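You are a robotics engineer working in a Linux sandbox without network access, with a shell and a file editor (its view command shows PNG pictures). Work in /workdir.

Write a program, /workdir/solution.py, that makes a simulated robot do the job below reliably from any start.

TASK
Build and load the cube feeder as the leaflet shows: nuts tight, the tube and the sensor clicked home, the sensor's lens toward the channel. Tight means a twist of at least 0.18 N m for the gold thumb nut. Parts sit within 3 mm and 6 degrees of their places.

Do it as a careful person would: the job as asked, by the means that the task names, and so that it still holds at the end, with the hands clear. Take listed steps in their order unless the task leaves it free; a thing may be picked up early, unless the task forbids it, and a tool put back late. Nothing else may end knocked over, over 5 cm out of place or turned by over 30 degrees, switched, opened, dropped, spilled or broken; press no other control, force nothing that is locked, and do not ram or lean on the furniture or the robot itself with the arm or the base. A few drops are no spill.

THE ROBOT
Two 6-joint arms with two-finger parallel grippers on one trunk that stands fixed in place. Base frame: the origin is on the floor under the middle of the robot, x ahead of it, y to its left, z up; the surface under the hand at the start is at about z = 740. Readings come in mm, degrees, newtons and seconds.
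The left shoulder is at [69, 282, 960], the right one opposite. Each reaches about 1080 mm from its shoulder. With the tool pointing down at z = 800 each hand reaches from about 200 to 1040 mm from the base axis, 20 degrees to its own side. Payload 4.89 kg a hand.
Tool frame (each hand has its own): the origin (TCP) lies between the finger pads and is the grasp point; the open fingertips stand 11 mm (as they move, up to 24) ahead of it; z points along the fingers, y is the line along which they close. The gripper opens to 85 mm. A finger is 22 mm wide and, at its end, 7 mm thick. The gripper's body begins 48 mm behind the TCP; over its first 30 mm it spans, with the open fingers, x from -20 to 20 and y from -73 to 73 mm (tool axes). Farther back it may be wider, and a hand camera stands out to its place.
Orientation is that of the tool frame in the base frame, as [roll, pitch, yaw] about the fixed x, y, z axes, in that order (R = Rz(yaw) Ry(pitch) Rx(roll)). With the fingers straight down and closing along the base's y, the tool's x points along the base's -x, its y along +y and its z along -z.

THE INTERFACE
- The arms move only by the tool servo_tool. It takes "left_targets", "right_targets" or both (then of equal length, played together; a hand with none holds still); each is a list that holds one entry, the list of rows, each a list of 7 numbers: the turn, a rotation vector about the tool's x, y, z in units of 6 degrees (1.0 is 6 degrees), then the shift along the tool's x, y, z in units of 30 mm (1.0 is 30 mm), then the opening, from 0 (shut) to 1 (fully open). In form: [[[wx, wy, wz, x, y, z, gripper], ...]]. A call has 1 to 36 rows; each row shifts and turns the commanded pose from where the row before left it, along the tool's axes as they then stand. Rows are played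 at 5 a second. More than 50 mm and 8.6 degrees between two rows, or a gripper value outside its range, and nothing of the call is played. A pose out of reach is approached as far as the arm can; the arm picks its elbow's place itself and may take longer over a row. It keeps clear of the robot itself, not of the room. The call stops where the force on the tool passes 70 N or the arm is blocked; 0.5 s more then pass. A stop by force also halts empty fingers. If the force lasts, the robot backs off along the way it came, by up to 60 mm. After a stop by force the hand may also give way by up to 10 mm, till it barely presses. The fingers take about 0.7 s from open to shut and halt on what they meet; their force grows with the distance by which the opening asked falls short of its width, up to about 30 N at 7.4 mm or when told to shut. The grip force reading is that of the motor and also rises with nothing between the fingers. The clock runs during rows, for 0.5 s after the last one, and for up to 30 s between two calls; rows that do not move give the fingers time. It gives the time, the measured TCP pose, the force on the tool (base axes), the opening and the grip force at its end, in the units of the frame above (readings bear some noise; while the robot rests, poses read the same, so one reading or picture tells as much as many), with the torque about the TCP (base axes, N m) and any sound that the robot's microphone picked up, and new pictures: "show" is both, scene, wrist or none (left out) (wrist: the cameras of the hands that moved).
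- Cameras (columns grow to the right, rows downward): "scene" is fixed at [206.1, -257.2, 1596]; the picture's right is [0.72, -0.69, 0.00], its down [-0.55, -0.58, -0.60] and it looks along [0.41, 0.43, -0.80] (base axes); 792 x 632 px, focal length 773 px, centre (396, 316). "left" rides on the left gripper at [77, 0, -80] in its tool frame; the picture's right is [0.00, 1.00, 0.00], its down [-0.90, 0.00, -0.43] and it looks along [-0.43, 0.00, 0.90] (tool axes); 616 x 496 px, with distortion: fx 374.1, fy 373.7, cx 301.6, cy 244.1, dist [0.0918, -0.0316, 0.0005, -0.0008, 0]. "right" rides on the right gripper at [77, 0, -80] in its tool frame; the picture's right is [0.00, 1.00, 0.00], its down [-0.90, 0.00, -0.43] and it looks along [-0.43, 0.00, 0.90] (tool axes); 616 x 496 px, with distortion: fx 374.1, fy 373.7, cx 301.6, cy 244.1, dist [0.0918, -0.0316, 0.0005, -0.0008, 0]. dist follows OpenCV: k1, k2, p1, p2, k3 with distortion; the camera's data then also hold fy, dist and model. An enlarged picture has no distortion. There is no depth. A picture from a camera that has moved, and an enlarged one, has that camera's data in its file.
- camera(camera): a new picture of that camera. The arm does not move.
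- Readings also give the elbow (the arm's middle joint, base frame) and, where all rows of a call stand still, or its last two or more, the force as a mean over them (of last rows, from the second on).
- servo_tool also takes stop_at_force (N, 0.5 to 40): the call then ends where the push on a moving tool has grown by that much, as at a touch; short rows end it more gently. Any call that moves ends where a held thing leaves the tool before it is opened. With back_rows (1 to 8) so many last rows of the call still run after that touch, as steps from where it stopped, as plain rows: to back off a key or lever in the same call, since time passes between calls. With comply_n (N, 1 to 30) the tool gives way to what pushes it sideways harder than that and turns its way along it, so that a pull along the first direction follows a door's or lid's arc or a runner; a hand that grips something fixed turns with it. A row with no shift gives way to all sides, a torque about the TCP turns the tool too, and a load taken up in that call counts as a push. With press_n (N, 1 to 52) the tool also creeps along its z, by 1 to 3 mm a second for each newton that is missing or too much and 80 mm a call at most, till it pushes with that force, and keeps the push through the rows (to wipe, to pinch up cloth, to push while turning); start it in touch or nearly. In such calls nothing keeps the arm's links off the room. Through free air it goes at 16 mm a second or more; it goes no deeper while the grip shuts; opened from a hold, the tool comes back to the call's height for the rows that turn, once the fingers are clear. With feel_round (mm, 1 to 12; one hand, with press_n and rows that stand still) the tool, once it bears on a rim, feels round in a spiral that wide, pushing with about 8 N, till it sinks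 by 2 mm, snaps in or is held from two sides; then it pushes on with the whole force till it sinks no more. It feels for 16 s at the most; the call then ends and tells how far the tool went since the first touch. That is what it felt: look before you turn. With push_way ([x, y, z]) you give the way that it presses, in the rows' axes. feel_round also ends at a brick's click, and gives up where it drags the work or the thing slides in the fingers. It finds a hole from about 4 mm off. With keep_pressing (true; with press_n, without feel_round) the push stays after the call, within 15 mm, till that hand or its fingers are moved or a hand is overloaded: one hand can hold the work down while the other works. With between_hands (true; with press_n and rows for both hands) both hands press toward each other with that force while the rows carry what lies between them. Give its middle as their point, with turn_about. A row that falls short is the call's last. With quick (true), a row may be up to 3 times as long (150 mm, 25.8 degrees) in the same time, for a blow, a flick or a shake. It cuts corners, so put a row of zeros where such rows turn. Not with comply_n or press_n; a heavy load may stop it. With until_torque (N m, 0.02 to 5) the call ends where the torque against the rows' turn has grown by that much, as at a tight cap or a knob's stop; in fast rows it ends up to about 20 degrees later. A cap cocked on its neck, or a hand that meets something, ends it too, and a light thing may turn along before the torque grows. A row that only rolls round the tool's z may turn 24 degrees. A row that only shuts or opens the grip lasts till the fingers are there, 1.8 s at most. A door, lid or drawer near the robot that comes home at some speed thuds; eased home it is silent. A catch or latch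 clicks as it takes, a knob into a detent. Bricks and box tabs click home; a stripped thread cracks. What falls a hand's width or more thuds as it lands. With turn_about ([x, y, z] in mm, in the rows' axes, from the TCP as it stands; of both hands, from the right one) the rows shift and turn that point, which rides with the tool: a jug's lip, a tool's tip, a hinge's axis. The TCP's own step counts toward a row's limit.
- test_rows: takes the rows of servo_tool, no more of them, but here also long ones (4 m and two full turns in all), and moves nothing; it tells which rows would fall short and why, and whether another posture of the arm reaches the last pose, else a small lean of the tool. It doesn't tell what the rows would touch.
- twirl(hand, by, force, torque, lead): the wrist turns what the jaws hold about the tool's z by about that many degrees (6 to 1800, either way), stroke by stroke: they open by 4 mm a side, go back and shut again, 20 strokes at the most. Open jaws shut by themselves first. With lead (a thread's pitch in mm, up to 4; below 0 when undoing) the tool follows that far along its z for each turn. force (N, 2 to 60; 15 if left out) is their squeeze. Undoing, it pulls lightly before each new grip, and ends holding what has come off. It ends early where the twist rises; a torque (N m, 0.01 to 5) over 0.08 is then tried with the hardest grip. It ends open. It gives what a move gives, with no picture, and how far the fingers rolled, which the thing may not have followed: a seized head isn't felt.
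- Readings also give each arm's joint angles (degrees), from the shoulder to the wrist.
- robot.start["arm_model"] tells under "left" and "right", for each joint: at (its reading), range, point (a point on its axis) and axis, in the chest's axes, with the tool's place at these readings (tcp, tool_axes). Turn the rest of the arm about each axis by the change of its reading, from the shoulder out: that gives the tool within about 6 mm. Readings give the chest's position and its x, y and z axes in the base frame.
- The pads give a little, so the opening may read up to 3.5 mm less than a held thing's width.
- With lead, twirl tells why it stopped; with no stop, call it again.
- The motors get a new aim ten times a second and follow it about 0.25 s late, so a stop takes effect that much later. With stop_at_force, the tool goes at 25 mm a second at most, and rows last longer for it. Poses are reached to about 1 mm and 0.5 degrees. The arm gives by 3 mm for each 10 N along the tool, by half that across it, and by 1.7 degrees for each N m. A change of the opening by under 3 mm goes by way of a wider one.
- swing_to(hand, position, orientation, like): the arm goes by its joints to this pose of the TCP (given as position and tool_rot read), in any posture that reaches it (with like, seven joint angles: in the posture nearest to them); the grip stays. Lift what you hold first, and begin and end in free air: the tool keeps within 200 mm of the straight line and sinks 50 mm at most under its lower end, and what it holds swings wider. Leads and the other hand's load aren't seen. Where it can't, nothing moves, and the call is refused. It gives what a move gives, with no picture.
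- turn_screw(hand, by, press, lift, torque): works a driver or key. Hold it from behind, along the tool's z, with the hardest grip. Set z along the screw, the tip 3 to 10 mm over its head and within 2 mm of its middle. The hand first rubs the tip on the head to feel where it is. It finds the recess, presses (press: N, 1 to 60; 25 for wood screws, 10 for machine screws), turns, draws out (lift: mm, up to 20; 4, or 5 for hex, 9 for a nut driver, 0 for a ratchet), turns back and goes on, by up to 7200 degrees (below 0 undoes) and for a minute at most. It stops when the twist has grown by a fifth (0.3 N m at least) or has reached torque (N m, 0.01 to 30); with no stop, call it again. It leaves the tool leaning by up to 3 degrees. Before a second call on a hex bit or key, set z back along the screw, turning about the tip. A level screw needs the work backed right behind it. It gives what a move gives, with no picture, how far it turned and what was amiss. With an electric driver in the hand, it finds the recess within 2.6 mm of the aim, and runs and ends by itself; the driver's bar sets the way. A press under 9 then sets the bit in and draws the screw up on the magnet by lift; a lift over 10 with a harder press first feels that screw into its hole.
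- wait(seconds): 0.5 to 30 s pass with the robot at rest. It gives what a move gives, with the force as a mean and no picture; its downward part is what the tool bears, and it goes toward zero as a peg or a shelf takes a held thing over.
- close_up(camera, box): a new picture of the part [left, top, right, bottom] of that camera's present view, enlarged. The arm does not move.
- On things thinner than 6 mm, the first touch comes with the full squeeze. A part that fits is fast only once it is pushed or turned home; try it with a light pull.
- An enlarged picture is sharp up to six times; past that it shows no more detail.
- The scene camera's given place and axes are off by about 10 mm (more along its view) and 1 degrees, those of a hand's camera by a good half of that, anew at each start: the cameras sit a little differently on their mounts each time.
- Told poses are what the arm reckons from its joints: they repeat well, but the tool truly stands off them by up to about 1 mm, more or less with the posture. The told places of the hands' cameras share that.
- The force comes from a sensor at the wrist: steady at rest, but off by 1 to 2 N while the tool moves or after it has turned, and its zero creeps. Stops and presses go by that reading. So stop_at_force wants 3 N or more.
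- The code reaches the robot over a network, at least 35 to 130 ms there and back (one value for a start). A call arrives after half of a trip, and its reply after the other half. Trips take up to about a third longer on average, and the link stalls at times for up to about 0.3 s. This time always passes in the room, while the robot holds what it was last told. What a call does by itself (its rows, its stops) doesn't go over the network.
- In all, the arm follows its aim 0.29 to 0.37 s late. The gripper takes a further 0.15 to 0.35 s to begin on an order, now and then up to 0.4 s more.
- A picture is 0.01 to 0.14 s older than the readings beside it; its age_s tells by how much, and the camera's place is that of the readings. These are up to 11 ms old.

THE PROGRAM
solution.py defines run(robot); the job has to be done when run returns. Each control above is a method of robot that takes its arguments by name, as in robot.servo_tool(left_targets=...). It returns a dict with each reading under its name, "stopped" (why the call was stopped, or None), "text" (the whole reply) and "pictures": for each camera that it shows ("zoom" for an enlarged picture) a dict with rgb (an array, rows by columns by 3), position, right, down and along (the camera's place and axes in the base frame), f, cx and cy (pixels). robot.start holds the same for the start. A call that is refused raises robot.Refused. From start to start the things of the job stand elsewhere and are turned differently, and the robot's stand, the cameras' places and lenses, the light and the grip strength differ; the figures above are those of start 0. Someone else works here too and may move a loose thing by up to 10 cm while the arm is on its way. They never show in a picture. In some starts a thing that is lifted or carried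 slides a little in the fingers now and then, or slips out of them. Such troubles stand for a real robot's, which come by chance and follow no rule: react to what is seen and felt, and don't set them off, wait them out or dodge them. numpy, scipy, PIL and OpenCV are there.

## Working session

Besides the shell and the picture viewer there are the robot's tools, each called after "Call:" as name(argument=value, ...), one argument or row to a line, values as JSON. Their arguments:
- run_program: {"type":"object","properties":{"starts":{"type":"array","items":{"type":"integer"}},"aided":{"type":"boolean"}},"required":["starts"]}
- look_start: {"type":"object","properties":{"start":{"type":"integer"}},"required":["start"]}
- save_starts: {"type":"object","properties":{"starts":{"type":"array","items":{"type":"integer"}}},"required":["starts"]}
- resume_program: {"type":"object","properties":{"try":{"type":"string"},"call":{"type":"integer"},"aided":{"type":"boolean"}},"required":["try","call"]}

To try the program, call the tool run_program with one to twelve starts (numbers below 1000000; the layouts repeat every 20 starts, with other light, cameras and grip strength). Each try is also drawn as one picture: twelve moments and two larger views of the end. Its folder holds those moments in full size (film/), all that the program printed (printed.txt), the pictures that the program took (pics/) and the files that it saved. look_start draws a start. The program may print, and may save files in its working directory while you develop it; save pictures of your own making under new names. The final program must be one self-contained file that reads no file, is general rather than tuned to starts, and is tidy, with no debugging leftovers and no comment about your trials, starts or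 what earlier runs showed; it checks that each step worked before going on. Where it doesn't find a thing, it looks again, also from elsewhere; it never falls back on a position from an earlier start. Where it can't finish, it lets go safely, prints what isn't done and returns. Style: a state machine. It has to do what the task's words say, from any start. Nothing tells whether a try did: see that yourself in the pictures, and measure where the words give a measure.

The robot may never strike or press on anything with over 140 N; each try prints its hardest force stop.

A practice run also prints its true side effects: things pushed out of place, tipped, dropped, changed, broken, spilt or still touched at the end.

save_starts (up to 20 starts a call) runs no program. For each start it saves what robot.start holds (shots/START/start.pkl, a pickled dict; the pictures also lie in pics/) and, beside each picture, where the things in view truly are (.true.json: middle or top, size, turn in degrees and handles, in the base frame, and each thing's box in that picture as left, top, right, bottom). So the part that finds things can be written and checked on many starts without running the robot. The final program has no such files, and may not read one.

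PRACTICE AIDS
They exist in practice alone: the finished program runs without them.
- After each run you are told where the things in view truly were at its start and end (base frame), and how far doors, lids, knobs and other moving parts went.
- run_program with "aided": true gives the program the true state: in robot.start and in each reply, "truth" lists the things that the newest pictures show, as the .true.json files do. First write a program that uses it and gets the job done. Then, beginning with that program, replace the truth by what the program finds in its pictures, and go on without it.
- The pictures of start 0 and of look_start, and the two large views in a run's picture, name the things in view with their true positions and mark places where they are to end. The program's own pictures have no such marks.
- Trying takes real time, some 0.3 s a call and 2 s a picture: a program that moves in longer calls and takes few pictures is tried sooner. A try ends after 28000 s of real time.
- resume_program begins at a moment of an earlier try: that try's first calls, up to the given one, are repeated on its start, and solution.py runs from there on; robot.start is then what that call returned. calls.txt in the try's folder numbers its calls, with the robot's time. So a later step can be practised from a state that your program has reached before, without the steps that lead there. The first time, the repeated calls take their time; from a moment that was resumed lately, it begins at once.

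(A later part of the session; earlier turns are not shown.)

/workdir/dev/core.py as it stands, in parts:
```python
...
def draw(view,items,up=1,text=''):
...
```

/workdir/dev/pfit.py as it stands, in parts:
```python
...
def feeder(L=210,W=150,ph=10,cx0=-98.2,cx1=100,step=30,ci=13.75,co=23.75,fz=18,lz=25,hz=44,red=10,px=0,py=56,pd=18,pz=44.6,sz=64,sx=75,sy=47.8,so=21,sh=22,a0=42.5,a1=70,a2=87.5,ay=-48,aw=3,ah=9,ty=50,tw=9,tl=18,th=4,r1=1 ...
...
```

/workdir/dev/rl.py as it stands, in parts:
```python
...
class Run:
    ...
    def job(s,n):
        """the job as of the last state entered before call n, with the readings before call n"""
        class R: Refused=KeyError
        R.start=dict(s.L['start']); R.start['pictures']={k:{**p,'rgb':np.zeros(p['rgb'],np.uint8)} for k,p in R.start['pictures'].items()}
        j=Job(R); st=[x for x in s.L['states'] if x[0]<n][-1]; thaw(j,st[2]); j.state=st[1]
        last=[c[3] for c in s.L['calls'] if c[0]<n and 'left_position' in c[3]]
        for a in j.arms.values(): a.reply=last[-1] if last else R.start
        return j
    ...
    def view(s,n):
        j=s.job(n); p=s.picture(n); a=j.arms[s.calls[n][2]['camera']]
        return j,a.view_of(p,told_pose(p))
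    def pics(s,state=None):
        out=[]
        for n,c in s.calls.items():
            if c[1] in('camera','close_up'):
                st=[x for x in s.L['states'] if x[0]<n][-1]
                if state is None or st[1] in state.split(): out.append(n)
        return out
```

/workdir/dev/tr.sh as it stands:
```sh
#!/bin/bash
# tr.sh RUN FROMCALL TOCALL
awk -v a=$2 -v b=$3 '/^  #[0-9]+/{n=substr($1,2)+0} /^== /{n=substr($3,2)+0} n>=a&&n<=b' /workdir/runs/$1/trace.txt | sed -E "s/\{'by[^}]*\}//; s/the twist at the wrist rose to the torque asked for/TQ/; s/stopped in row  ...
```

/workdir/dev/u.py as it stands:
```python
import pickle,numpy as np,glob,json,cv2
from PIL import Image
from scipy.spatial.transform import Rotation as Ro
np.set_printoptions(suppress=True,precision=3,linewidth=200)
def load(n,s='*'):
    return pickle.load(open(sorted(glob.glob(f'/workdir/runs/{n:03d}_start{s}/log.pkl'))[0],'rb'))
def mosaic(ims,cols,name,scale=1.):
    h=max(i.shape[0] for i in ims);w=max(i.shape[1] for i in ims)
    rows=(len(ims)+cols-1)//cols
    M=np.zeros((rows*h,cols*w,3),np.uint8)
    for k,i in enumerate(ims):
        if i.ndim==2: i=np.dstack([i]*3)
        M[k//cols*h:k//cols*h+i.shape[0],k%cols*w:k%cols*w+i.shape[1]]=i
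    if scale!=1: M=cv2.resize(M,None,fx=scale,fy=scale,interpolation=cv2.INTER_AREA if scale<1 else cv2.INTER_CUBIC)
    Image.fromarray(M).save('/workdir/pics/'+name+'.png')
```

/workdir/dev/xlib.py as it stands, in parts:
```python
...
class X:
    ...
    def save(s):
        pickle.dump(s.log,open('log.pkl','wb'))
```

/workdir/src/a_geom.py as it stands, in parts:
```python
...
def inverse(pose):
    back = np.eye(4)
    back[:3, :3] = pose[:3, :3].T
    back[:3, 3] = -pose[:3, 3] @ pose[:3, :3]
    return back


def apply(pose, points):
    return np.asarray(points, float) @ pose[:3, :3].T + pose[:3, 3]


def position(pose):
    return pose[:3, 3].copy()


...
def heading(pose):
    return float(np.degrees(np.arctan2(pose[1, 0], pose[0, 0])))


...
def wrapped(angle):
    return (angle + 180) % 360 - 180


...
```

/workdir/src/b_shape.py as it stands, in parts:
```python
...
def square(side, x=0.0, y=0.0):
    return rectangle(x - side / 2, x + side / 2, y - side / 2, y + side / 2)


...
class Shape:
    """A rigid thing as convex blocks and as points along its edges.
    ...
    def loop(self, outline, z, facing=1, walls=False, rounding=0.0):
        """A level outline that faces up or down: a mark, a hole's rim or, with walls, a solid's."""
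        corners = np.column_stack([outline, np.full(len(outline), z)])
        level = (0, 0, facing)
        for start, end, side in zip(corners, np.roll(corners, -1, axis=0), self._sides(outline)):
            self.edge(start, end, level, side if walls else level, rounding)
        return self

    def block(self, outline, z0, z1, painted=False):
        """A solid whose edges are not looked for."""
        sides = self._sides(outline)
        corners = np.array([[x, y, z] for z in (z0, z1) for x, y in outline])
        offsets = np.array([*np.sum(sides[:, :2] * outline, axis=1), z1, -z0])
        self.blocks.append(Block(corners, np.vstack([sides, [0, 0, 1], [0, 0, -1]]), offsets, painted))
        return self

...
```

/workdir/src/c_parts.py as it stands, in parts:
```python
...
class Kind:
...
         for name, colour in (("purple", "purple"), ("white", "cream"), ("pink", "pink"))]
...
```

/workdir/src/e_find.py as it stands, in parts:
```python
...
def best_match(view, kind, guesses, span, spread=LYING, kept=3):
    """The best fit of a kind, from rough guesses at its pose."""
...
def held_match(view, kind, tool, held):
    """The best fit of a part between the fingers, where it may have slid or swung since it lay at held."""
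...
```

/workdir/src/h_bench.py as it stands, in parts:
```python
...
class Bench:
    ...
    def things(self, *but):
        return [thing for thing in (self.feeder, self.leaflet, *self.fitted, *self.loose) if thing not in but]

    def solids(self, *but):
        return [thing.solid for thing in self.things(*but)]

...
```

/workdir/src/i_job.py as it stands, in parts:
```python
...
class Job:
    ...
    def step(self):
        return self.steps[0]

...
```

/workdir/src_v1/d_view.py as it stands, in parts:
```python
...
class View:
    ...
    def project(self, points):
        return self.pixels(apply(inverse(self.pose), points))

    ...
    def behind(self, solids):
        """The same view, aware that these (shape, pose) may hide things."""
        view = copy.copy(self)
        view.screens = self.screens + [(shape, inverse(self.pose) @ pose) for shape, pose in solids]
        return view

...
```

```bash
cd /workdir/dev && cat > t5.py <<'E'
from rl import *
ims=[]
for s in (11,8):
    r=Run(f'012_start{s}')
    ns=[n for n in r.pics('CENTRE') if r.calls[n][1]=='close_up']
    for n in ns:
        j,v=r.view(n); k=j.step.kind; v=v.behind(j.bench.solids())
        t=held_match(v,k,j.arm.pose,j.held); ims.append(draw(v,[t.solid],1,f'{n} {j.state} {t.edges:.2f} {t.colour:.2f}'))
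    ns=[n for n in r.pics('VERIFY') if r.calls[n][1]=='close_up'][-4:-1]
    for n in ns:
        j,v=r.view(n); ims.append(draw(v,[],1,f'{n}'))
mosaic([i[0:420,100:520] for i in ims],6,'a',.75)
E
rm -f ../pics/a.png; python t5.py; ./tr.sh 012_start11 221 236
```

```text
#222 l n1  t737 p[476.5 71.6 776.6] r[-180.0 -0.1 138.3] f[0.0 -0.1 0.6] tz-0.01 w25.2 g37 
#223 l n6  t739 p[476.6 71.5 801.7] r[-180.0 -0.1 138.3] f[-0.3 0.6 -1.7] tz-0.01 w25.2 g37 
== CARRY @223 purple cube
held purple cube [477.1  71.1 777.4] yaw 48.8 lean 0.0 e0.89 c1.00 [-0.76  0.06  0.56] [-0.   0.  -0.8]
#225 l n13  t743 p[643.7 59.9 905.9] r[-179.8 -0.1 179.7] f[-1.6 0.6 0.5] tz-0.04 w25.2 g37 
== ALIGN @225 purple cube
held purple cube [644.1  59.7 881.6] yaw 90.0 lean 0.2 e0.96 c0.99 [ 0.21 -0.15 -0.01] [-0.  -0.   0.1]
base bridge [645.1  60.1 796. ] yaw 89.9 lean 0.0 e0.76 c0.97 [ 0.69 -0.2  -0.24]
#228 l n4  t745 p[644.4 59.9 895.0] r[-179.8 -0.1 179.7] f[-1.1 0.9 1.1] tz-0.05 w25.2 g37 
== INSERT @228 purple cube
#229 l n11  t748 p[644.6 60.0 881.1] r[-179.8 -0.1 179.7] f[-0.1 -0.7 -0.7] tz0.01 w25.2 g37 
height 86.29 [-0.37  0.08 86.29]
== CENTRE @229 purple cube
held purple cube [647.   59.6 854.8] yaw 90.0 lean 0.2 e0.96 c0.99 [-1.95 -0.17  1.98] [0.  0.  0.1]
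base bridge [644.8  60.3 795.7] yaw 89.9 lean 0.0 e0.73 c0.99 [-0.29  0.11 -0.3 ]
centre [-0.67 -2.16 84.62] [-0.2   0.    0.02]
#232 l n3  t750 p[642.8 60.6 881.3] r[179.9 0.3 179.7] f[1.3 -0.7 -0.1] tz0.03 w24.8 g37 
centre [ 0.13 -0.63 84.83] [ 0.1  -0.4   0.02]
== RELEASE @232 purple cube
#233 l n1  t752 p[642.6 60.7 881.2] r[179.5 0.0 179.7] f[-1.1 -0.1 -0.4] tz0.01 w36.6 g0 
#234 l n6  t754 p[642.4 60.8 936.8] r[179.5 0.0 179.7] f[-0.6 -0.3 -0.8] tz0.01 w36.6 g0 
== VERIFY @234 purple cube
#235 l n7  t756 p[699.2 64.6 945.3] r[-179.8 -15.3 179.5] f[-0.9 -0.7 0.3] tz0.00 w85.1 g0 
base bridge [645.1  60.5 795.7] yaw 89.8 lean 0.0 e0.98 c0.98 [0.28 0.22 0.04]
verify purple cube [645.2  60.5 803.3] yaw 90.1 lean 0.1 e1.00 c0.10 [ 0.01 -0.07 33.07] [ 0.1 -0.   0.3] [0.39 0.49 0.79 0.81 1.05 1.05 0.79 0.7 0.77 0.99 0.74 0.95 0.71
done: purple cube in the tube
```

View /workdir/pics/a.png

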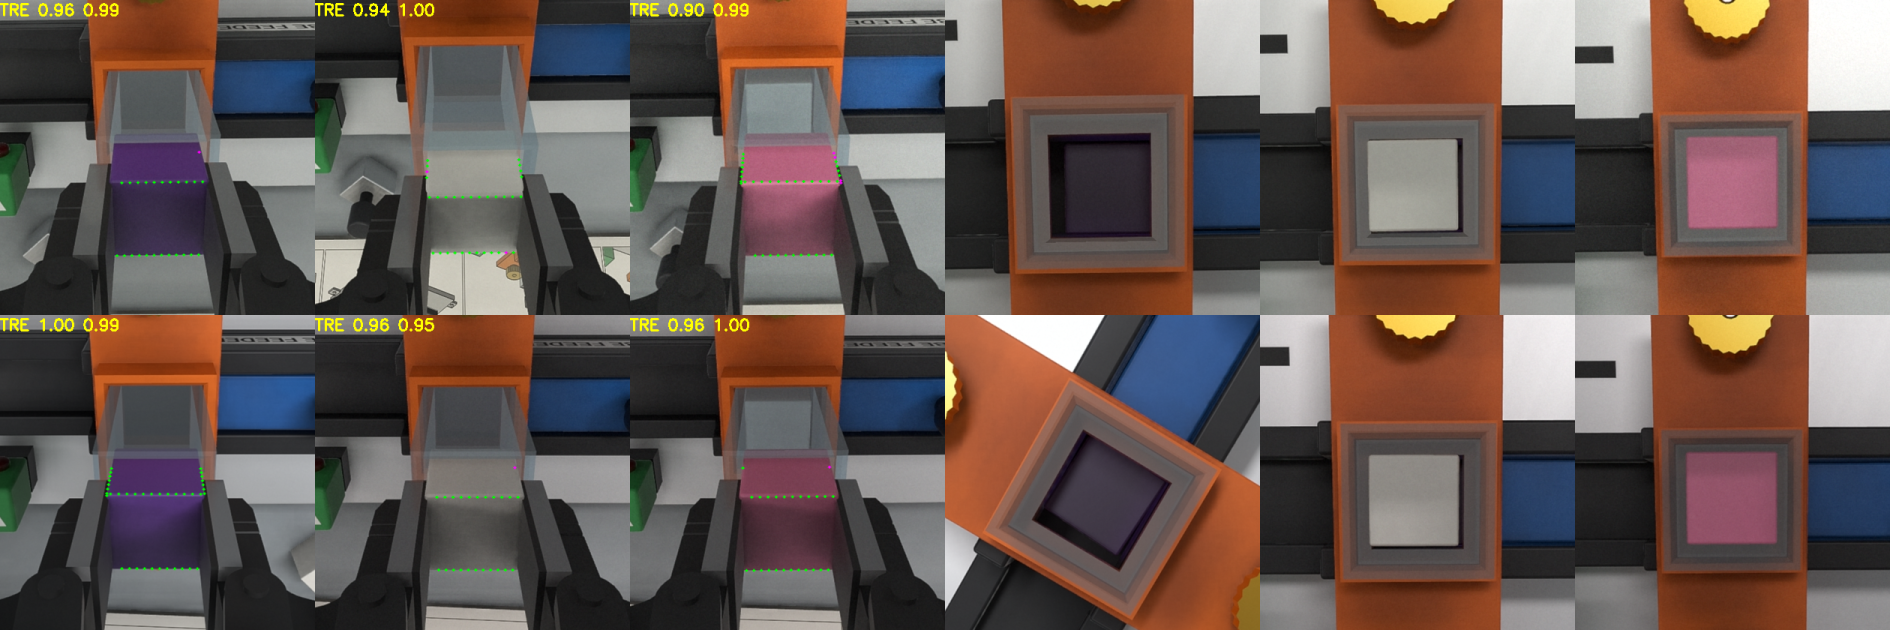

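```bash
cd /workdir/dev && cat > t5.py <<'E'
from rl import *
ims=[]
TOP=Shape(1).loop(square(23.6),25).block(square(23.6),24.9,25,painted=True)
for s in ['011_start0','011_start2','011_start3']+[f'012_start{i}' for i in (4,5,6,8,9,11)]:
    r=Run(s)
    for n in [n for n in r.pics('VERIFY') if r.calls[n][1]=='close_up']:
        j=r.job(n)
        if j.step.kind not in CUBES: continue
        j,v=r.view(n); k=j.step.kind; seat=j.seat
        vv=v.behind([t.solid for t in j.bench.things() if t.kind is not TUBE])
        t=best_match(vv,Kind('top',TOP,k.colour,90),[seat],5)
        px=np.rint(v.project(apply(seat,(0,0,25)))).astype(int); hsv=[float(np.median(c[px[1]-25:px[1]+25,px[0]-25:px[0]+25]).round(2)) for c in v.tones]
        tr=[x for x in (r.calls[n][3].get('truth') or []) if x['name']==k.name] if isinstance(r.calls[n][3].get('truth'),list) else r.calls[n][3].get('truth')
        print(s,k.name[:5],np.round(position(inverse(j.bench.feeder.pose)@t.pose)[:2],1),round(wrapped(4*heading(t.pose))/4,1),round(t.edges,2),np.round(hsv,2),tr and tr[0]['centre'])
        if k is CUBES[0]: ims.append(draw(vv,[t.solid],1)[px[1]-110:px[1]+110,px[0]-110:px[0]+110])
        if s<'012': break
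mosaic(ims,5,'a',1.6)
E
rm -f ../pics/a.png; python t5.py
```

```text
011_start0 purpl [-1.3  0.9] -0.1 0.85 [292.     0.17   0.34] None
011_start2 purpl [-0.2  0.9] -0.1 0.5 [290.71   0.18   0.44] None
011_start3 purpl [ 0.5 -1. ] 1.0 0.72 [285.36   0.18   0.33] None
012_start4 purpl [-0.4 -0.1] -0.1 0.66 [288.14   0.18   0.41] [745.0, 60.0, 770.0]
012_start4 white [ 0.3 -1.6] 0.1 0.5 [31.26  0.08  1.49] [744.0, 61.0, 795.0]
012_start4 pink  [ 1.5 -1.1] 0.1 0.5 [340.8    0.43   1.52] [745.0, 60.0, 820.0]
012_start5 purpl [-0.5  0.5] -0.0 0.48 [290.89   0.18   0.32] [746.0, 111.0, 770.0]
012_start5 white [-0.   0.1] -0.3 0.5 [35.17  0.08  1.25] [744.0, 111.0, 795.0]
012_start5 pink  [1.7 1.3] -0.2 0.5 [340.97   0.44   1.12] [746.0, 109.0, 820.0]
012_start6 purpl [-2.2  0.6] -0.5 0.69 [293.     0.16   0.37] [645.0, 63.0, 770.0]
012_start6 white [ 0.4 -0.1] 2.6 0.5 [36.27  0.08  1.07] [645.0, 61.0, 795.0]
012_start6 pink  [1.4 1.7] 1.3 0.5 [341.05   0.42   1.23] [646.0, 60.0, 820.0]
012_start8 purpl [-1.6  0.9] -2.2 0.71 [291.01   0.16   0.51] [745.0, 112.0, 770.0]
012_start8 white [ 0.3 -0.7] -0.0 0.5 [33.37  0.1   1.13] [745.0, 109.0, 795.0]
012_start8 pink  [0.5 0.4] 0.2 0.5 [342.86   0.44   1.13] [745.0, 110.0, 820.0]
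012_start9 purpl [1.5 0.1] 0.2 0.82 [290.56   0.17   0.49] [696.0, 58.0, 770.0]
012_start9 white [-0. -2.] -0.1 0.5 [31.59  0.08  1.23] [694.0, 60.0, 795.0]
012_start9 pink  [-0.   1.4] -0.4 0.5 [340.93   0.42   1.31] [696.0, 60.0, 820.0]
012_start11 purpl [-3.   0.4] -0.3 0.67 [297.99   0.15   0.32] [646.0, 63.0, 770.0]
012_start11 white [-0.6 -0.8] 0.5 0.5 [39.18  0.08  1.09] [645.0, 59.0, 795.0]
012_start11 pink  [-0.4 -1.5] 0.1 0.5 [340.27   0.43   1.31] [644.0, 61.0, 820.0]
```

```bash
cd /workdir/dev && for s in 011_start0 011_start2 011_start3 012_start4 012_start5 012_start6 012_start8 012_start9 012_start11; do echo -n "$s "; grep -A1 "== RELEASE.*purple" ../runs/$s/trace.txt | tail -1; done; ls ../runs | head -8; for r in 001 002 003; do ls ../runs/${r}_*/pics/*.png | xargs -n1 basename | tr '\n' ' '; echo; done
```

```text
011_start0   #236 servo l n1  t1062 p[695.0, 159.8, 880.8] r[-179.8, 0.9, 179.9] f[0.2, 0.3, 0.1] tz0.00 w36.8 g0 
011_start2   #225 servo l n1  t753 p[793.8, 10.1, 881.3] r[-180.0, 1.1, -179.4] f[-0.2, 0.0, 0.2] tz0.00 w38.1 g0 
011_start3   #210 servo l n1  t696 p[693.1, 109.5, 880.6] r[-179.9, 1.1, -180.0] f[0.4, -0.2, 0.0] tz0.01 w36.9 g0 
012_start4   #218 servo r n1  t724 p[745.5, 60.5, 880.0] r[-179.9, -0.1, 179.8] f[-0.4, 0.1, -0.3] tz-0.01 w36.9 g0 
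012_start5   #208 servo l n1  t700 p[737.4, 109.4, 881.8] r[179.8, 15.1, 179.9] f[0.1, -0.3, -0.4] tz0.02 w37.4 g0 
012_start6   #318 servo r n1  t2650 p[645.1, 60.2, 879.3] r[-179.9, 0.2, -179.5] f[0.4, 0.2, -0.6] tz0.01 w38.0 g0 
012_start8   #207 servo r n1  t696 p[745.8, 110.5, 880.4] r[179.9, 0.0, -179.4] f[0.2, 0.5, 0.1] tz0.01 w37.0 g0 
012_start9   #240 servo r n1  t774 p[696.4, 59.3, 880.7] r[-179.9, 0.2, -179.6] f[0.2, 0.1, -0.3] tz0.01 w36.6 g0 
012_start11   #233 servo l n1  t752 p[642.6, 60.7, 881.2] r[179.5, 0.0, 179.7] f[-1.1, -0.1, -0.4] tz0.01 w36.6 g0 
002_start0
003_start0
004_start0
005_start0
006_start0
007_start1
007_start10
007_start2

000_left.png 000_right.png 000_scene.png 001_zoom.png 002_zoom.png 003_zoom.png 004_zoom.png 005_zoom.png 006_zoom.png 007_zoom.png 
000_left.png 000_right.png 000_scene.png 001_left.png 005_left.png 006_zoom.png 009_left.png 010_zoom.png 014_left.png 015_zoom.png 018_left.png 019_zoom.png 023_left.png 024_zoom.png 028_left.png 029_zoom.png 032_left.png 033_zoom.png 038_left.png 040_left.png 043_left.png 045_left.png 046_zoom.png ls: cannot access '../runs/001_*/pics/*.png': No such file or directory
basename: missing operand
Try 'basename --help' for more information.
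```

```bash
cd /workdir/dev && python - <<'E'
from u import *
fs=sorted(glob.glob('../runs/002_start0/pics/*zoom.png'))+sorted(glob.glob('../runs/003_start0/pics/04*.png'))
mosaic([np.array(Image.open(f).convert('RGB').resize((400,320))) for f in fs],4,'a',1); print(fs)
E
```

```text
['../runs/002_start0/pics/001_zoom.png', '../runs/002_start0/pics/002_zoom.png', '../runs/002_start0/pics/003_zoom.png', '../runs/002_start0/pics/004_zoom.png', '../runs/002_start0/pics/005_zoom.png', '../runs/002_start0/pics/006_zoom.png', '../runs/002_start0/pics/007_zoom.png', '../runs/003_start0/pics/040_left.png', '../runs/003_start0/pics/043_left.png', '../runs/003_start0/pics/045_left.png', '../runs/003_start0/pics/046_zoom.png']
```

View /workdir/pics/a.png

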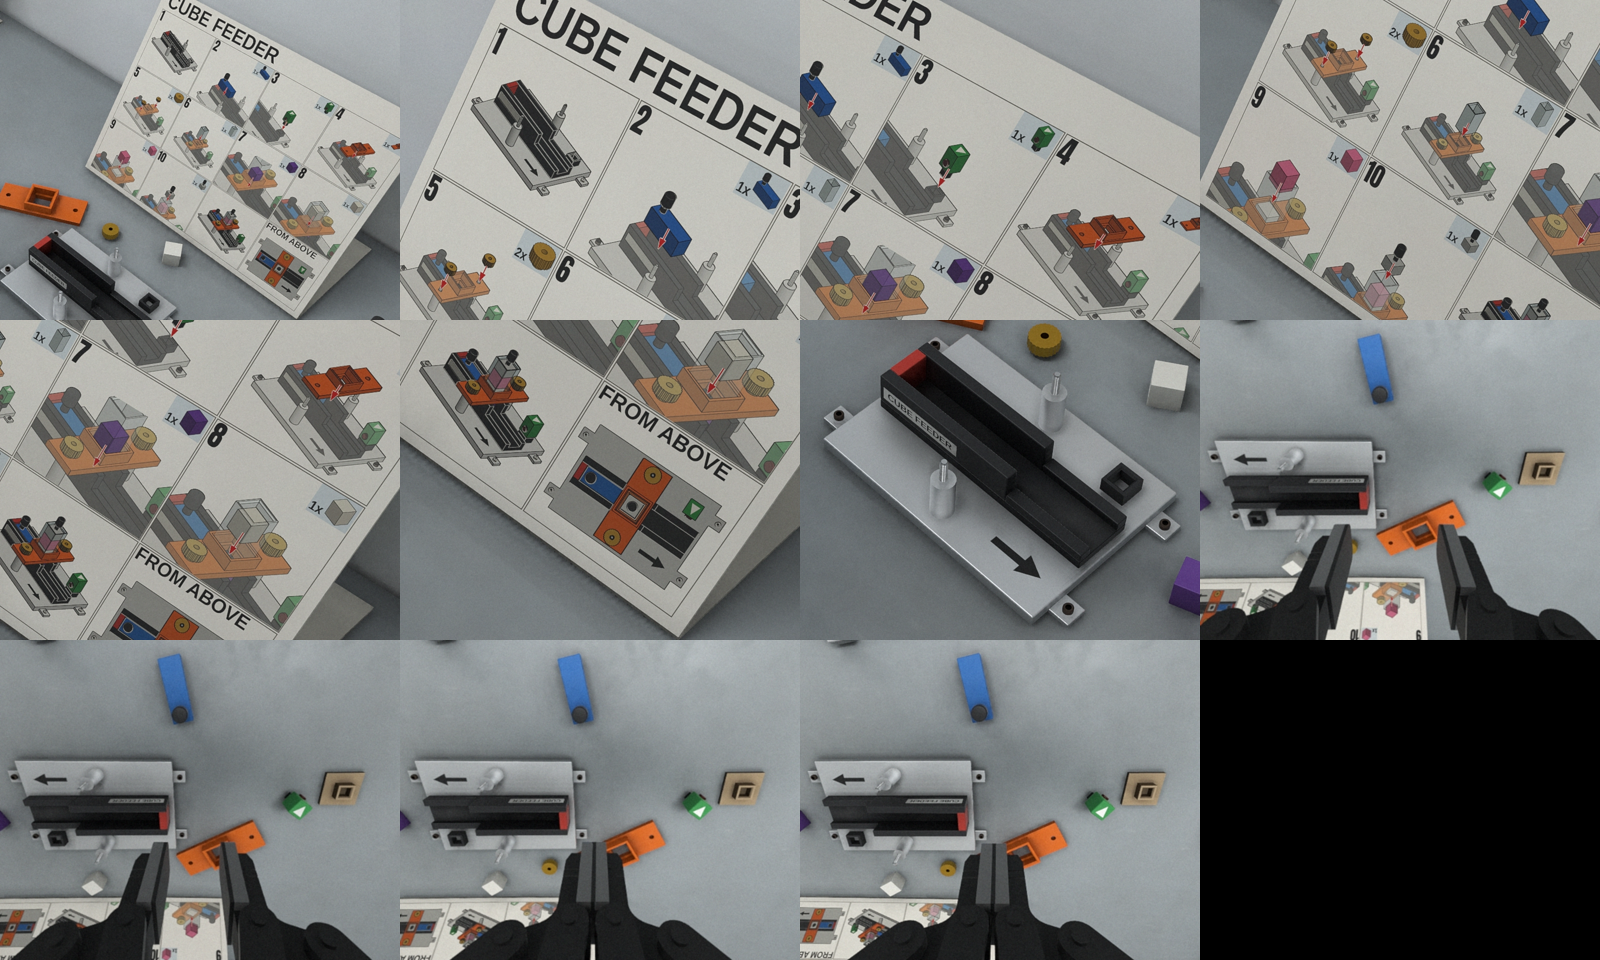

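```bash
cd /workdir/dev && python - <<'E'
from u import *
im=np.array(Image.open('../runs/002_start0/pics/006_zoom.png').convert('RGB')); print(im.shape)
s=im.shape[1]/400
# plate corners in the mosaic tile (tile origin 400,320)
src=np.float32([(575-400,421-320),(727-400,495-320),(672-400,591-320),(535-400,506-320)])*s
c=json.load(open('../runs/002_start0/pics/006_zoom.json')); print({k:c[k] for k in c if k!='things'})
t=[x for f in glob.glob('../shots/0/pics/*.true.json') for x in json.load(open(f))['things'] if 'leaf' in x['name']]; print(t[:1])
yaw=np.radians(t[0]['yaw']) if t else np.radians(-90)
u=np.array([np.cos(yaw),np.sin(yaw),0]); w=np.array([-np.sin(yaw)*np.cos(np.radians(61)),np.cos(yaw)*np.cos(np.radians(61)),np.sin(np.radians(61))]); n=np.cross(u,w)
R=np.array([c['right'],c['down'],c['along']]).T; K=np.array([[c['f'],0,c['cx']],[0,c['f'],c['cy']],[0,0,1]])
ray=R@np.linalg.solve(K,[(630-400)*s,(505-320)*s,1]); O=ray/np.linalg.norm(ray)*1150
H=K@R.T@np.column_stack([u/14,-w/14,O-u*700/14+w*450/14])
out=cv2.warpPerspective(im,H,(1400,900),flags=cv2.WARP_INVERSE_MAP|cv2.INTER_CUBIC)
Image.fromarray(np.clip(out*1.5,0,255).astype(np.uint8)[250:650]).save('../pics/a.png')
E
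```

```text
(632, 792, 3)
{'position': [206.1, -257.2, 1596.0], 'right': [0.7245, -0.6893, 0.0], 'down': [-0.5528, -0.581, -0.5974], 'along': [0.4118, 0.4328, -0.8019], 'f': 3757.7, 'cx': -838.8, 'cy': 515.3, 'age_s': 0.026}
[]
```

View /workdir/pics/a.png

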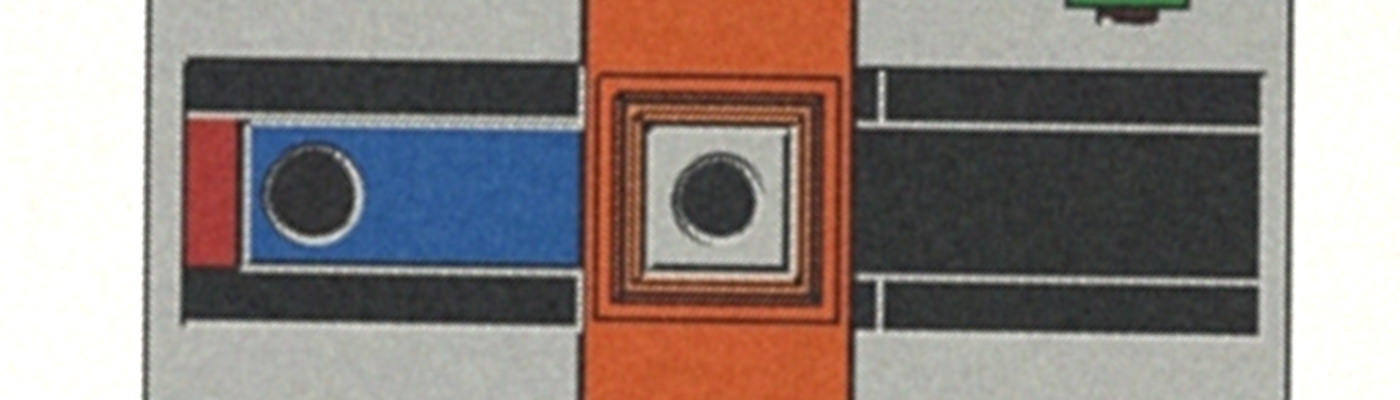

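```bash
cd /workdir && wc -l src/*.py dev/*.py && cat src/a_geom.py src/b_shape.py src/c_parts.py
```

```text
    91 src/a_geom.py
   149 src/b_shape.py
   153 src/c_parts.py
   206 src/d_view.py
   175 src/e_find.py
    53 src/f_hand.py
   187 src/g_arm.py
   141 src/h_bench.py
   447 src/i_job.py
    18 dev/build.py
    23 dev/c1.py
    14 dev/c2.py
    25 dev/core.py
    21 dev/e1.py
    33 dev/e2.py
    71 dev/e3.py
    47 dev/e4.py
    11 dev/e5.py
     4 dev/ed.py
    18 dev/ls.py
    22 dev/ls2.py
    28 dev/m1.py
    24 dev/m2.py
    10 dev/m3.py
    20 dev/m4.py
    51 dev/pfit.py
    30 dev/rl.py
    11 dev/t1.py
    35 dev/t2.py
    29 dev/t3.py
    23 dev/t4.py
    17 dev/t5.py
    29 dev/t6.py
    12 dev/t7.py
   120 dev/tap.py
    15 dev/u.py
    46 dev/xlib.py
  2409 total
import copy
import itertools
from collections import Counter
from dataclasses import dataclass
from enum import Enum, auto
from functools import cached_property, lru_cache

import cv2
import numpy as np
from scipy.optimize import least_squares
from scipy.spatial.transform import Rotation


# ---------------------------------------------------------------- poses
# Lengths are in mm and angles in degrees; a pose is a 4 x 4 matrix.

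def shift(x=0.0, y=0.0, z=0.0):
    pose = np.eye(4)
    pose[:3, 3] = x, y, z
    return pose


def turn(x=0.0, y=0.0, z=0.0):
    """The pose that turns by a rotation vector."""
    pose = np.eye(4)
    pose[:3, :3] = cv2.Rodrigues(np.radians(np.array([x, y, z], float)))[0]
    return pose


def inverse(pose):
    back = np.eye(4)
    back[:3, :3] = pose[:3, :3].T
    back[:3, 3] = -pose[:3, 3] @ pose[:3, :3]
    return back


def apply(pose, points):
    return np.asarray(points, float) @ pose[:3, :3].T + pose[:3, 3]


def position(pose):
    return pose[:3, 3].copy()


def moved_to(pose, point):
    return shift(*(np.asarray(point) - pose[:3, 3])) @ pose


def rotation_vector(pose):
    return Rotation.from_matrix(pose[:3, :3]).as_rotvec(degrees=True)


def angle_between(first, second):
    cosine = (np.sum(first[:3, :3] * second[:3, :3]) - 1) / 2
    return float(np.degrees(np.arccos(np.clip(cosine, -1, 1))))


def distance_between(first, second):
    return float(np.linalg.norm(first[:3, 3] - second[:3, 3]))


def near(first, second, distance, angle):
    return distance_between(first, second) < distance and angle_between(first, second) < angle


def heading(pose):
    return float(np.degrees(np.arctan2(pose[1, 0], pose[0, 0])))


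def lean(pose):
    """The angle between a pose's z axis and the upward vertical."""
    return float(np.degrees(np.arccos(np.clip(pose[2, 2], -1, 1))))


def nudged(pose, change, pivot=(0, 0, 0)):
    """The pose shifted and turned (six numbers, outer axes) about one of its own points."""
    centre = apply(pose, pivot)
    return shift(*(centre + change[:3])) @ turn(*change[3:]) @ shift(*-centre) @ pose


def wrapped(angle):
    return (angle + 180) % 360 - 180


def unit(vectors):
    return vectors / (np.linalg.norm(vectors, axis=-1, keepdims=True) + 1e-12)


POINTING_DOWN = turn(y=180)     # the tool, fingers down, its camera on the robot's side


# ---------------------------------------------------------------- shapes

def rectangle(x0, x1, y0, y1):
    return np.array([[x0, y0], [x1, y0], [x1, y1], [x0, y1]], float)


def square(side, x=0.0, y=0.0):
    return rectangle(x - side / 2, x + side / 2, y - side / 2, y + side / 2)


def circle(diameter, x=0.0, y=0.0):
    angles = np.linspace(0, 2 * np.pi, 23, endpoint=False)      # a prime number, out of step with any knurl
    return np.column_stack([x + diameter / 2 * np.cos(angles), y + diameter / 2 * np.sin(angles)])


@dataclass
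class Block:
    """A convex solid: normals @ point <= offsets holds inside it."""
    corners: np.ndarray
    normals: np.ndarray
    offsets: np.ndarray
    painted: bool


class Shape:
    """A rigid thing as convex blocks and as points along its edges.

    Painted blocks bear the colour by which the thing is found.
    """

    def __init__(self, spacing):
        self.spacing = spacing
        self.blocks = []
        self._edges = []

    def edge(self, start, end, face, other_face, rounding=0.0, smooth=False):
        """An edge between two faces; a smooth one shows only in the outline."""
        count = max(1, int(np.linalg.norm(end - start) / self.spacing + 0.37))
        for share in (np.arange(count) + 0.5) / count:
            self._edges.append([*(start + share * (end - start)), *unit(end - start),
                                *face, *other_face, smooth, rounding])

    @staticmethod
    def _sides(outline):
        runs = np.roll(outline, -1, axis=0) - outline
        return unit(np.column_stack([runs[:, 1], -runs[:, 0], np.zeros(len(runs))]))

    def loop(self, outline, z, facing=1, walls=False, rounding=0.0):
        """A level outline that faces up or down: a mark, a hole's rim or, with walls, a solid's."""
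        corners = np.column_stack([outline, np.full(len(outline), z)])
        level = (0, 0, facing)
        for start, end, side in zip(corners, np.roll(corners, -1, axis=0), self._sides(outline)):
            self.edge(start, end, level, side if walls else level, rounding)
        return self

    def block(self, outline, z0, z1, painted=False):
        """A solid whose edges are not looked for."""
        sides = self._sides(outline)
        corners = np.array([[x, y, z] for z in (z0, z1) for x, y in outline])
        offsets = np.array([*np.sum(sides[:, :2] * outline, axis=1), z1, -z0])
        self.blocks.append(Block(corners, np.vstack([sides, [0, 0, 1], [0, 0, -1]]), offsets, painted))
        return self

    def walls(self, outline, z0, z1, foot=True, rounding=0.0):
        """The edges of an upright solid."""
        sides, smooth = self._sides(outline), len(outline) > 8
        for (x, y), side, before in zip(outline, sides, np.roll(sides, 1, axis=0)):
            self.edge(np.array([x, y, z0]), np.array([x, y, z1]), side, before, 0.0 if smooth else rounding, smooth)
        if foot:
            self.loop(outline, z0, -1, True, rounding)
        return self.loop(outline, z1, 1, True, rounding)

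    def prism(self, outline, z0, z1, painted=False, foot=True, rounding=0.0):
        return self.block(outline, z0, z1, painted).walls(outline, z0, z1, foot, rounding)

    def ring(self, outer, inner, z0, z1, painted=False):
        """A rectangular solid with a rectangular hole through it."""
        (x0, y0), (x1, y1), (u0, v0), (u1, v1) = outer[0], outer[2], inner[0], inner[2]
        for wall in ((x0, x1, y0, v0), (x0, x1, v1, y1), (x0, u0, y0, y1), (u1, x1, y0, y1)):
            self.block(rectangle(*wall), z0, z1, painted)
        return self.walls(outer, z0, z1)

    def join(self, other, pose):
        axes = pose[:3, :3].T
        for block in other.blocks:
            normals = block.normals @ axes
            self.blocks.append(Block(apply(pose, block.corners), normals,
                                     block.offsets + normals @ pose[:3, 3], block.painted))
        if other._edges:
            table = other.table
            self._edges += np.column_stack([apply(pose, table[:, :3]), table[:, 3:6] @ axes, table[:, 6:9] @ axes,
                                            table[:, 9:12] @ axes, table[:, 12:]]).tolist()
        return self

    @cached_property
    def table(self):
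        """One row for each edge point: place, direction, two face normals, smoothness, rounding."""
        return np.array(self._edges, float)

    @cached_property
    def corners(self):
        return np.vstack([block.corners for block in self.blocks])

    @cached_property
    def middle(self):
        return (self.corners.min(axis=0) + self.corners.max(axis=0)) / 2

    @cached_property
    def radius(self):
        return float(np.linalg.norm(self.corners - self.middle, axis=1).max())

    def entries(self, eye, sights, grown=0.0):
        """For each block, at what multiple of each line of sight it is entered (all in the shape's frame)."""
        found = []
        for block in self.blocks:
            rate = sights @ block.normals.T + 1e-12
            crossing = (block.offsets + grown - block.normals @ eye) / rate
            enter = np.where(rate < 0, crossing, 0).max(axis=1, initial=0)
            leave = np.where(rate > 0, crossing, np.inf).min(axis=1)
            found.append(np.where(enter < leave, enter, np.inf))
        return np.array(found)

    def hides(self, points, eye, grown=-0.15):
        return self.entries(eye, points - eye, grown).min(axis=0) < 1

    def seen_from(self, eye):
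        """The rows of the edge points that show from a point in the shape's frame."""
        table = self.table
        sight = eye - table[:, :3]
        first = np.sum(sight * table[:, 6:9], axis=1) > 0
        second = np.sum(sight * table[:, 9:12], axis=1) > 0
        rows = np.flatnonzero(np.where(table[:, 12] > 0, first != second, first | second))
        return rows[~self.hides(table[rows, :3], eye)]

    def rounded(self, rows, eye):
        """Where these edge points appear to be, given that the edges are rounded off."""
        table = self.table[rows]
        first, second, sight = table[:, 6:9], table[:, 9:12], eye - table[:, :3]
        grazed = unit(np.cross(table[:, 3:6], sight))
        grazed *= np.sign(np.sum(grazed * (first + second), axis=1, keepdims=True))
        outline = np.sum(sight * first, axis=1) * np.sum(sight * second, axis=1) < 0
        bulge = np.where(outline[:, None], grazed, unit(first + second))
        return table[:, :3] + table[:, 13:] * (bulge - first - second)

    def gaps(self, points):
        """How far each point (in the shape's frame) is from it, at the least."""
        return np.min([(points @ block.normals.T - block.offsets).max(axis=1) for block in self.blocks], axis=0)


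# ---------------------------------------------------------------- the kit
# A part's origin is the middle of its foot. The feeder's x runs along the channel to the outlet.

def feeder_shape():
    shape = Shape(5).prism(rectangle(-104.3, 104.3, -74.3, 74.3), 0, 10.4, foot=False, rounding=0.9)
    channel = rectangle(-98, 99.7, -23.9, 23.9)
    shape.block(channel, 10.4, 18).loop(channel, 10.4, -1, walls=True)
    shape.prism(rectangle(-98, -88.3, -13.9, 13.9), 18, 44.3, painted=True)
    shape.ring(square(21, 74.85, 47.87), square(12.6, 74.85, 47.87), 10.4, 22)
    arrow = np.array([(42.5, -3), (70, -3), (70, -9), (87.3, 0), (70, 9), (70, 3), (42.5, 3)])
    shape.loop(arrow - (0, 48.1), 10.4)
    for side in (-1, 1):
        wall = sorted((13.9 * side, 23.9 * side))
        shape.prism(rectangle(-98, 29.85, *wall), 18, 44.3, foot=False)
        shape.prism(rectangle(29.85, 99.7, *wall), 18, 25.3, foot=False)
        shape.prism(circle(18, 0, 56 * side), 10.4, 44.9, foot=False)
        shape.prism(circle(6, 0, 56 * side), 44.9, 63.8, foot=False)
        for end in (-1, 1):
            shape.prism(square(18, 113.7 * end, 50 * side), 0, 3.6, foot=False, rounding=0.9)
    return shape


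def leaflet_shape():
    """The sheet leans back from the middle of its lower edge, along y; the wall stands behind it."""
    shape = Shape(8).join(Shape(8).prism(rectangle(-210, 210, 0, 303), -2, 0, painted=True, foot=False), SHEET)
    return shape.block(rectangle(-900, 900, 195, 250), 0, 900)


def pusher_shape():
    shape = Shape(2.5).prism(rectangle(-35, 35, -12.5, 12.5), 0, 24, painted=True, rounding=0.5)
    return shape.prism(circle(9.5, -23), 24, 35).prism(circle(18, -23), 35, 49.5)


def sensor_shape():
    shape = Shape(1.5).prism(square(11.6), 0, 14).prism(rectangle(-11, 11, -12, 12), 14, 44, painted=True, rounding=2.3)
    triangle = np.array([(0, -8.3), (6.85, 7.3), (-6.85, 7.3)])
    shape.loop(triangle, 44.1).block(triangle, 44, 44.1)
    return shape.join(Shape(1.5).block(circle(11), 0, 2.2), shift(0, -12, 23.5) @ turn(x=90))


def bridge_shape():
    shape = Shape(3).ring(rectangle(-25, 25, -70, 70), square(27.5), 0, 8, painted=True)
    shape.ring(square(44.2), square(34.6), 8, 22, painted=True).loop(square(38.1), 22)
    return shape.loop(square(27.5), 0).loop(circle(7.75, 0, 56), 8).loop(circle(7.75, 0, -56), 8)


def nut_shape():
    return Shape(2).prism(circle(14), 0, 5, painted=True).prism(circle(25.5), 5, 15, painted=True).loop(circle(6.6), 15)


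def tube_shape():
    return Shape(3).ring(square(34.2), square(27.5), 0, 62, painted=True).loop(square(27.5), 0)


def cube_shape():
    return Shape(2).prism(square(25), 0, 25, painted=True, rounding=0.8)


def weight_shape():
    shape = Shape(2).prism(square(25), 0, 18, rounding=0.8).prism(circle(8), 18, 28, painted=True)
    return shape.prism(circle(16), 28, 44.5, painted=True, rounding=1)


def stand_shape():
    return Shape(3).prism(square(50), 0, 5, painted=True).ring(square(21), square(12.6), 5, 17, painted=True)


SHEET = shift(z=1.5) @ turn(x=61)
UPRIGHT = (np.eye(4),)
UPSIDE_DOWN = (turn(x=180),)
SIDEWAYS = (turn(x=90), turn(x=-90), turn(y=90), turn(y=-90))


@dataclass(frozen=True)
class Handle:
    """A place where a part can be gripped, its width there, and the jaws' turn about the part's z."""
    point: tuple
    width: float
    twist: int


def handles(point, width, twists):
    return tuple(Handle(point, width, twist) for twist in twists)


@dataclass(frozen=True, eq=False)
class Kind:
    name: str
    shape: Shape
    colour: str
    symmetry: int               # the turn about its z that leaves it the same
    rests: tuple = UPRIGHT      # the ways it may lie
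    handles: tuple = ()
    count: int = 1

    def turned_like(self, pose, other):
        """A pose of this kind, turned as its symmetry allows so as to be nearest to another."""
        twist = heading(inverse(pose) @ other)
        return pose @ turn(z=round(twist / self.symmetry) * self.symmetry)


ROUND = 1
QUARTERS = (0, 90, 180, 270)

FEEDER = Kind("feeder", feeder_shape(), "red", 360)
LEAFLET = Kind("leaflet", leaflet_shape(), "cream", 360)
STAND = Kind("sensor stand", stand_shape(), "tan", 90)
PUSHER = Kind("pusher", pusher_shape(), "blue", 360, UPRIGHT + SIDEWAYS,
              handles((-23, 0, 42), 18, range(90, 271, 30)))
SENSOR = Kind("sensor", sensor_shape(), "green", 360, UPRIGHT + SIDEWAYS + UPSIDE_DOWN,
              handles((0, 0, 31), 22, (90, 270)) + handles((0, 0, 39), 24, (0, 180)))
BRIDGE = Kind("bridge", bridge_shape(), "orange", 180, UPRIGHT, handles((0, 0, 20), 44.2, QUARTERS))
NUT = Kind("nut", nut_shape(), "gold", ROUND, UPRIGHT + SIDEWAYS[:1] + UPSIDE_DOWN,
           handles((0, 0, 13.5), 25.5, range(0, 360, 30)), count=2)
TUBE = Kind("tube", tube_shape(), "glass", 90, UPRIGHT + SIDEWAYS[:1], handles((0, 0, 44), 34.2, QUARTERS))
CUBES = [Kind(f"{name} cube", cube_shape(), colour, 90, UPRIGHT, handles((0, 0, 21), 25, QUARTERS))
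         for name, colour in (("purple", "purple"), ("white", "cream"), ("pink", "pink"))]
WEIGHT = Kind("weight", weight_shape(), "black", 90, UPRIGHT + SIDEWAYS[:1],
              handles((0, 0, 36), 16, range(0, 360, 45)))
LOOSE_KINDS = [PUSHER, SENSOR, BRIDGE, NUT, STAND, TUBE, *CUBES, WEIGHT]


class Joint(Enum):
    LAID = auto()
    CLICKED = auto()
    SCREWED = auto()
    DROPPED = auto()


@dataclass(frozen=True)
class Step:
    """One step of the leaflet. The seat, and the rim that the part passes first, are in the frame of its base."""
    title: str
    kind: Kind
    joint: Joint
    base: Kind
    seat: tuple
    rim: float


STEPS = [
    Step("pusher in the channel", PUSHER, Joint.LAID, FEEDER, (-51.4, 0, 18), 44.5),
    Step("sensor clicked into its socket", SENSOR, Joint.CLICKED, FEEDER, (74.85, 47.87, 10), 22),
    Step("bridge on the studs", BRIDGE, Joint.LAID, FEEDER, (0, 0, 45), 65),
    Step("first nut tight", NUT, Joint.SCREWED, FEEDER, (0, -56, 53), 65),
    Step("second nut tight", NUT, Joint.SCREWED, FEEDER, (0, 56, 53), 65),
    Step("tube clicked into the bridge", TUBE, Joint.CLICKED, BRIDGE, (0, 0, 8), 22),
    *(Step(f"{cube.name} in the tube", cube, Joint.DROPPED, BRIDGE, (0, 0, 25 * layer - 27), 70)
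      for layer, cube in enumerate(CUBES)),
    Step("weight on the cubes", WEIGHT, Joint.LAID, BRIDGE, (0, 0, 48), 70),
]
```

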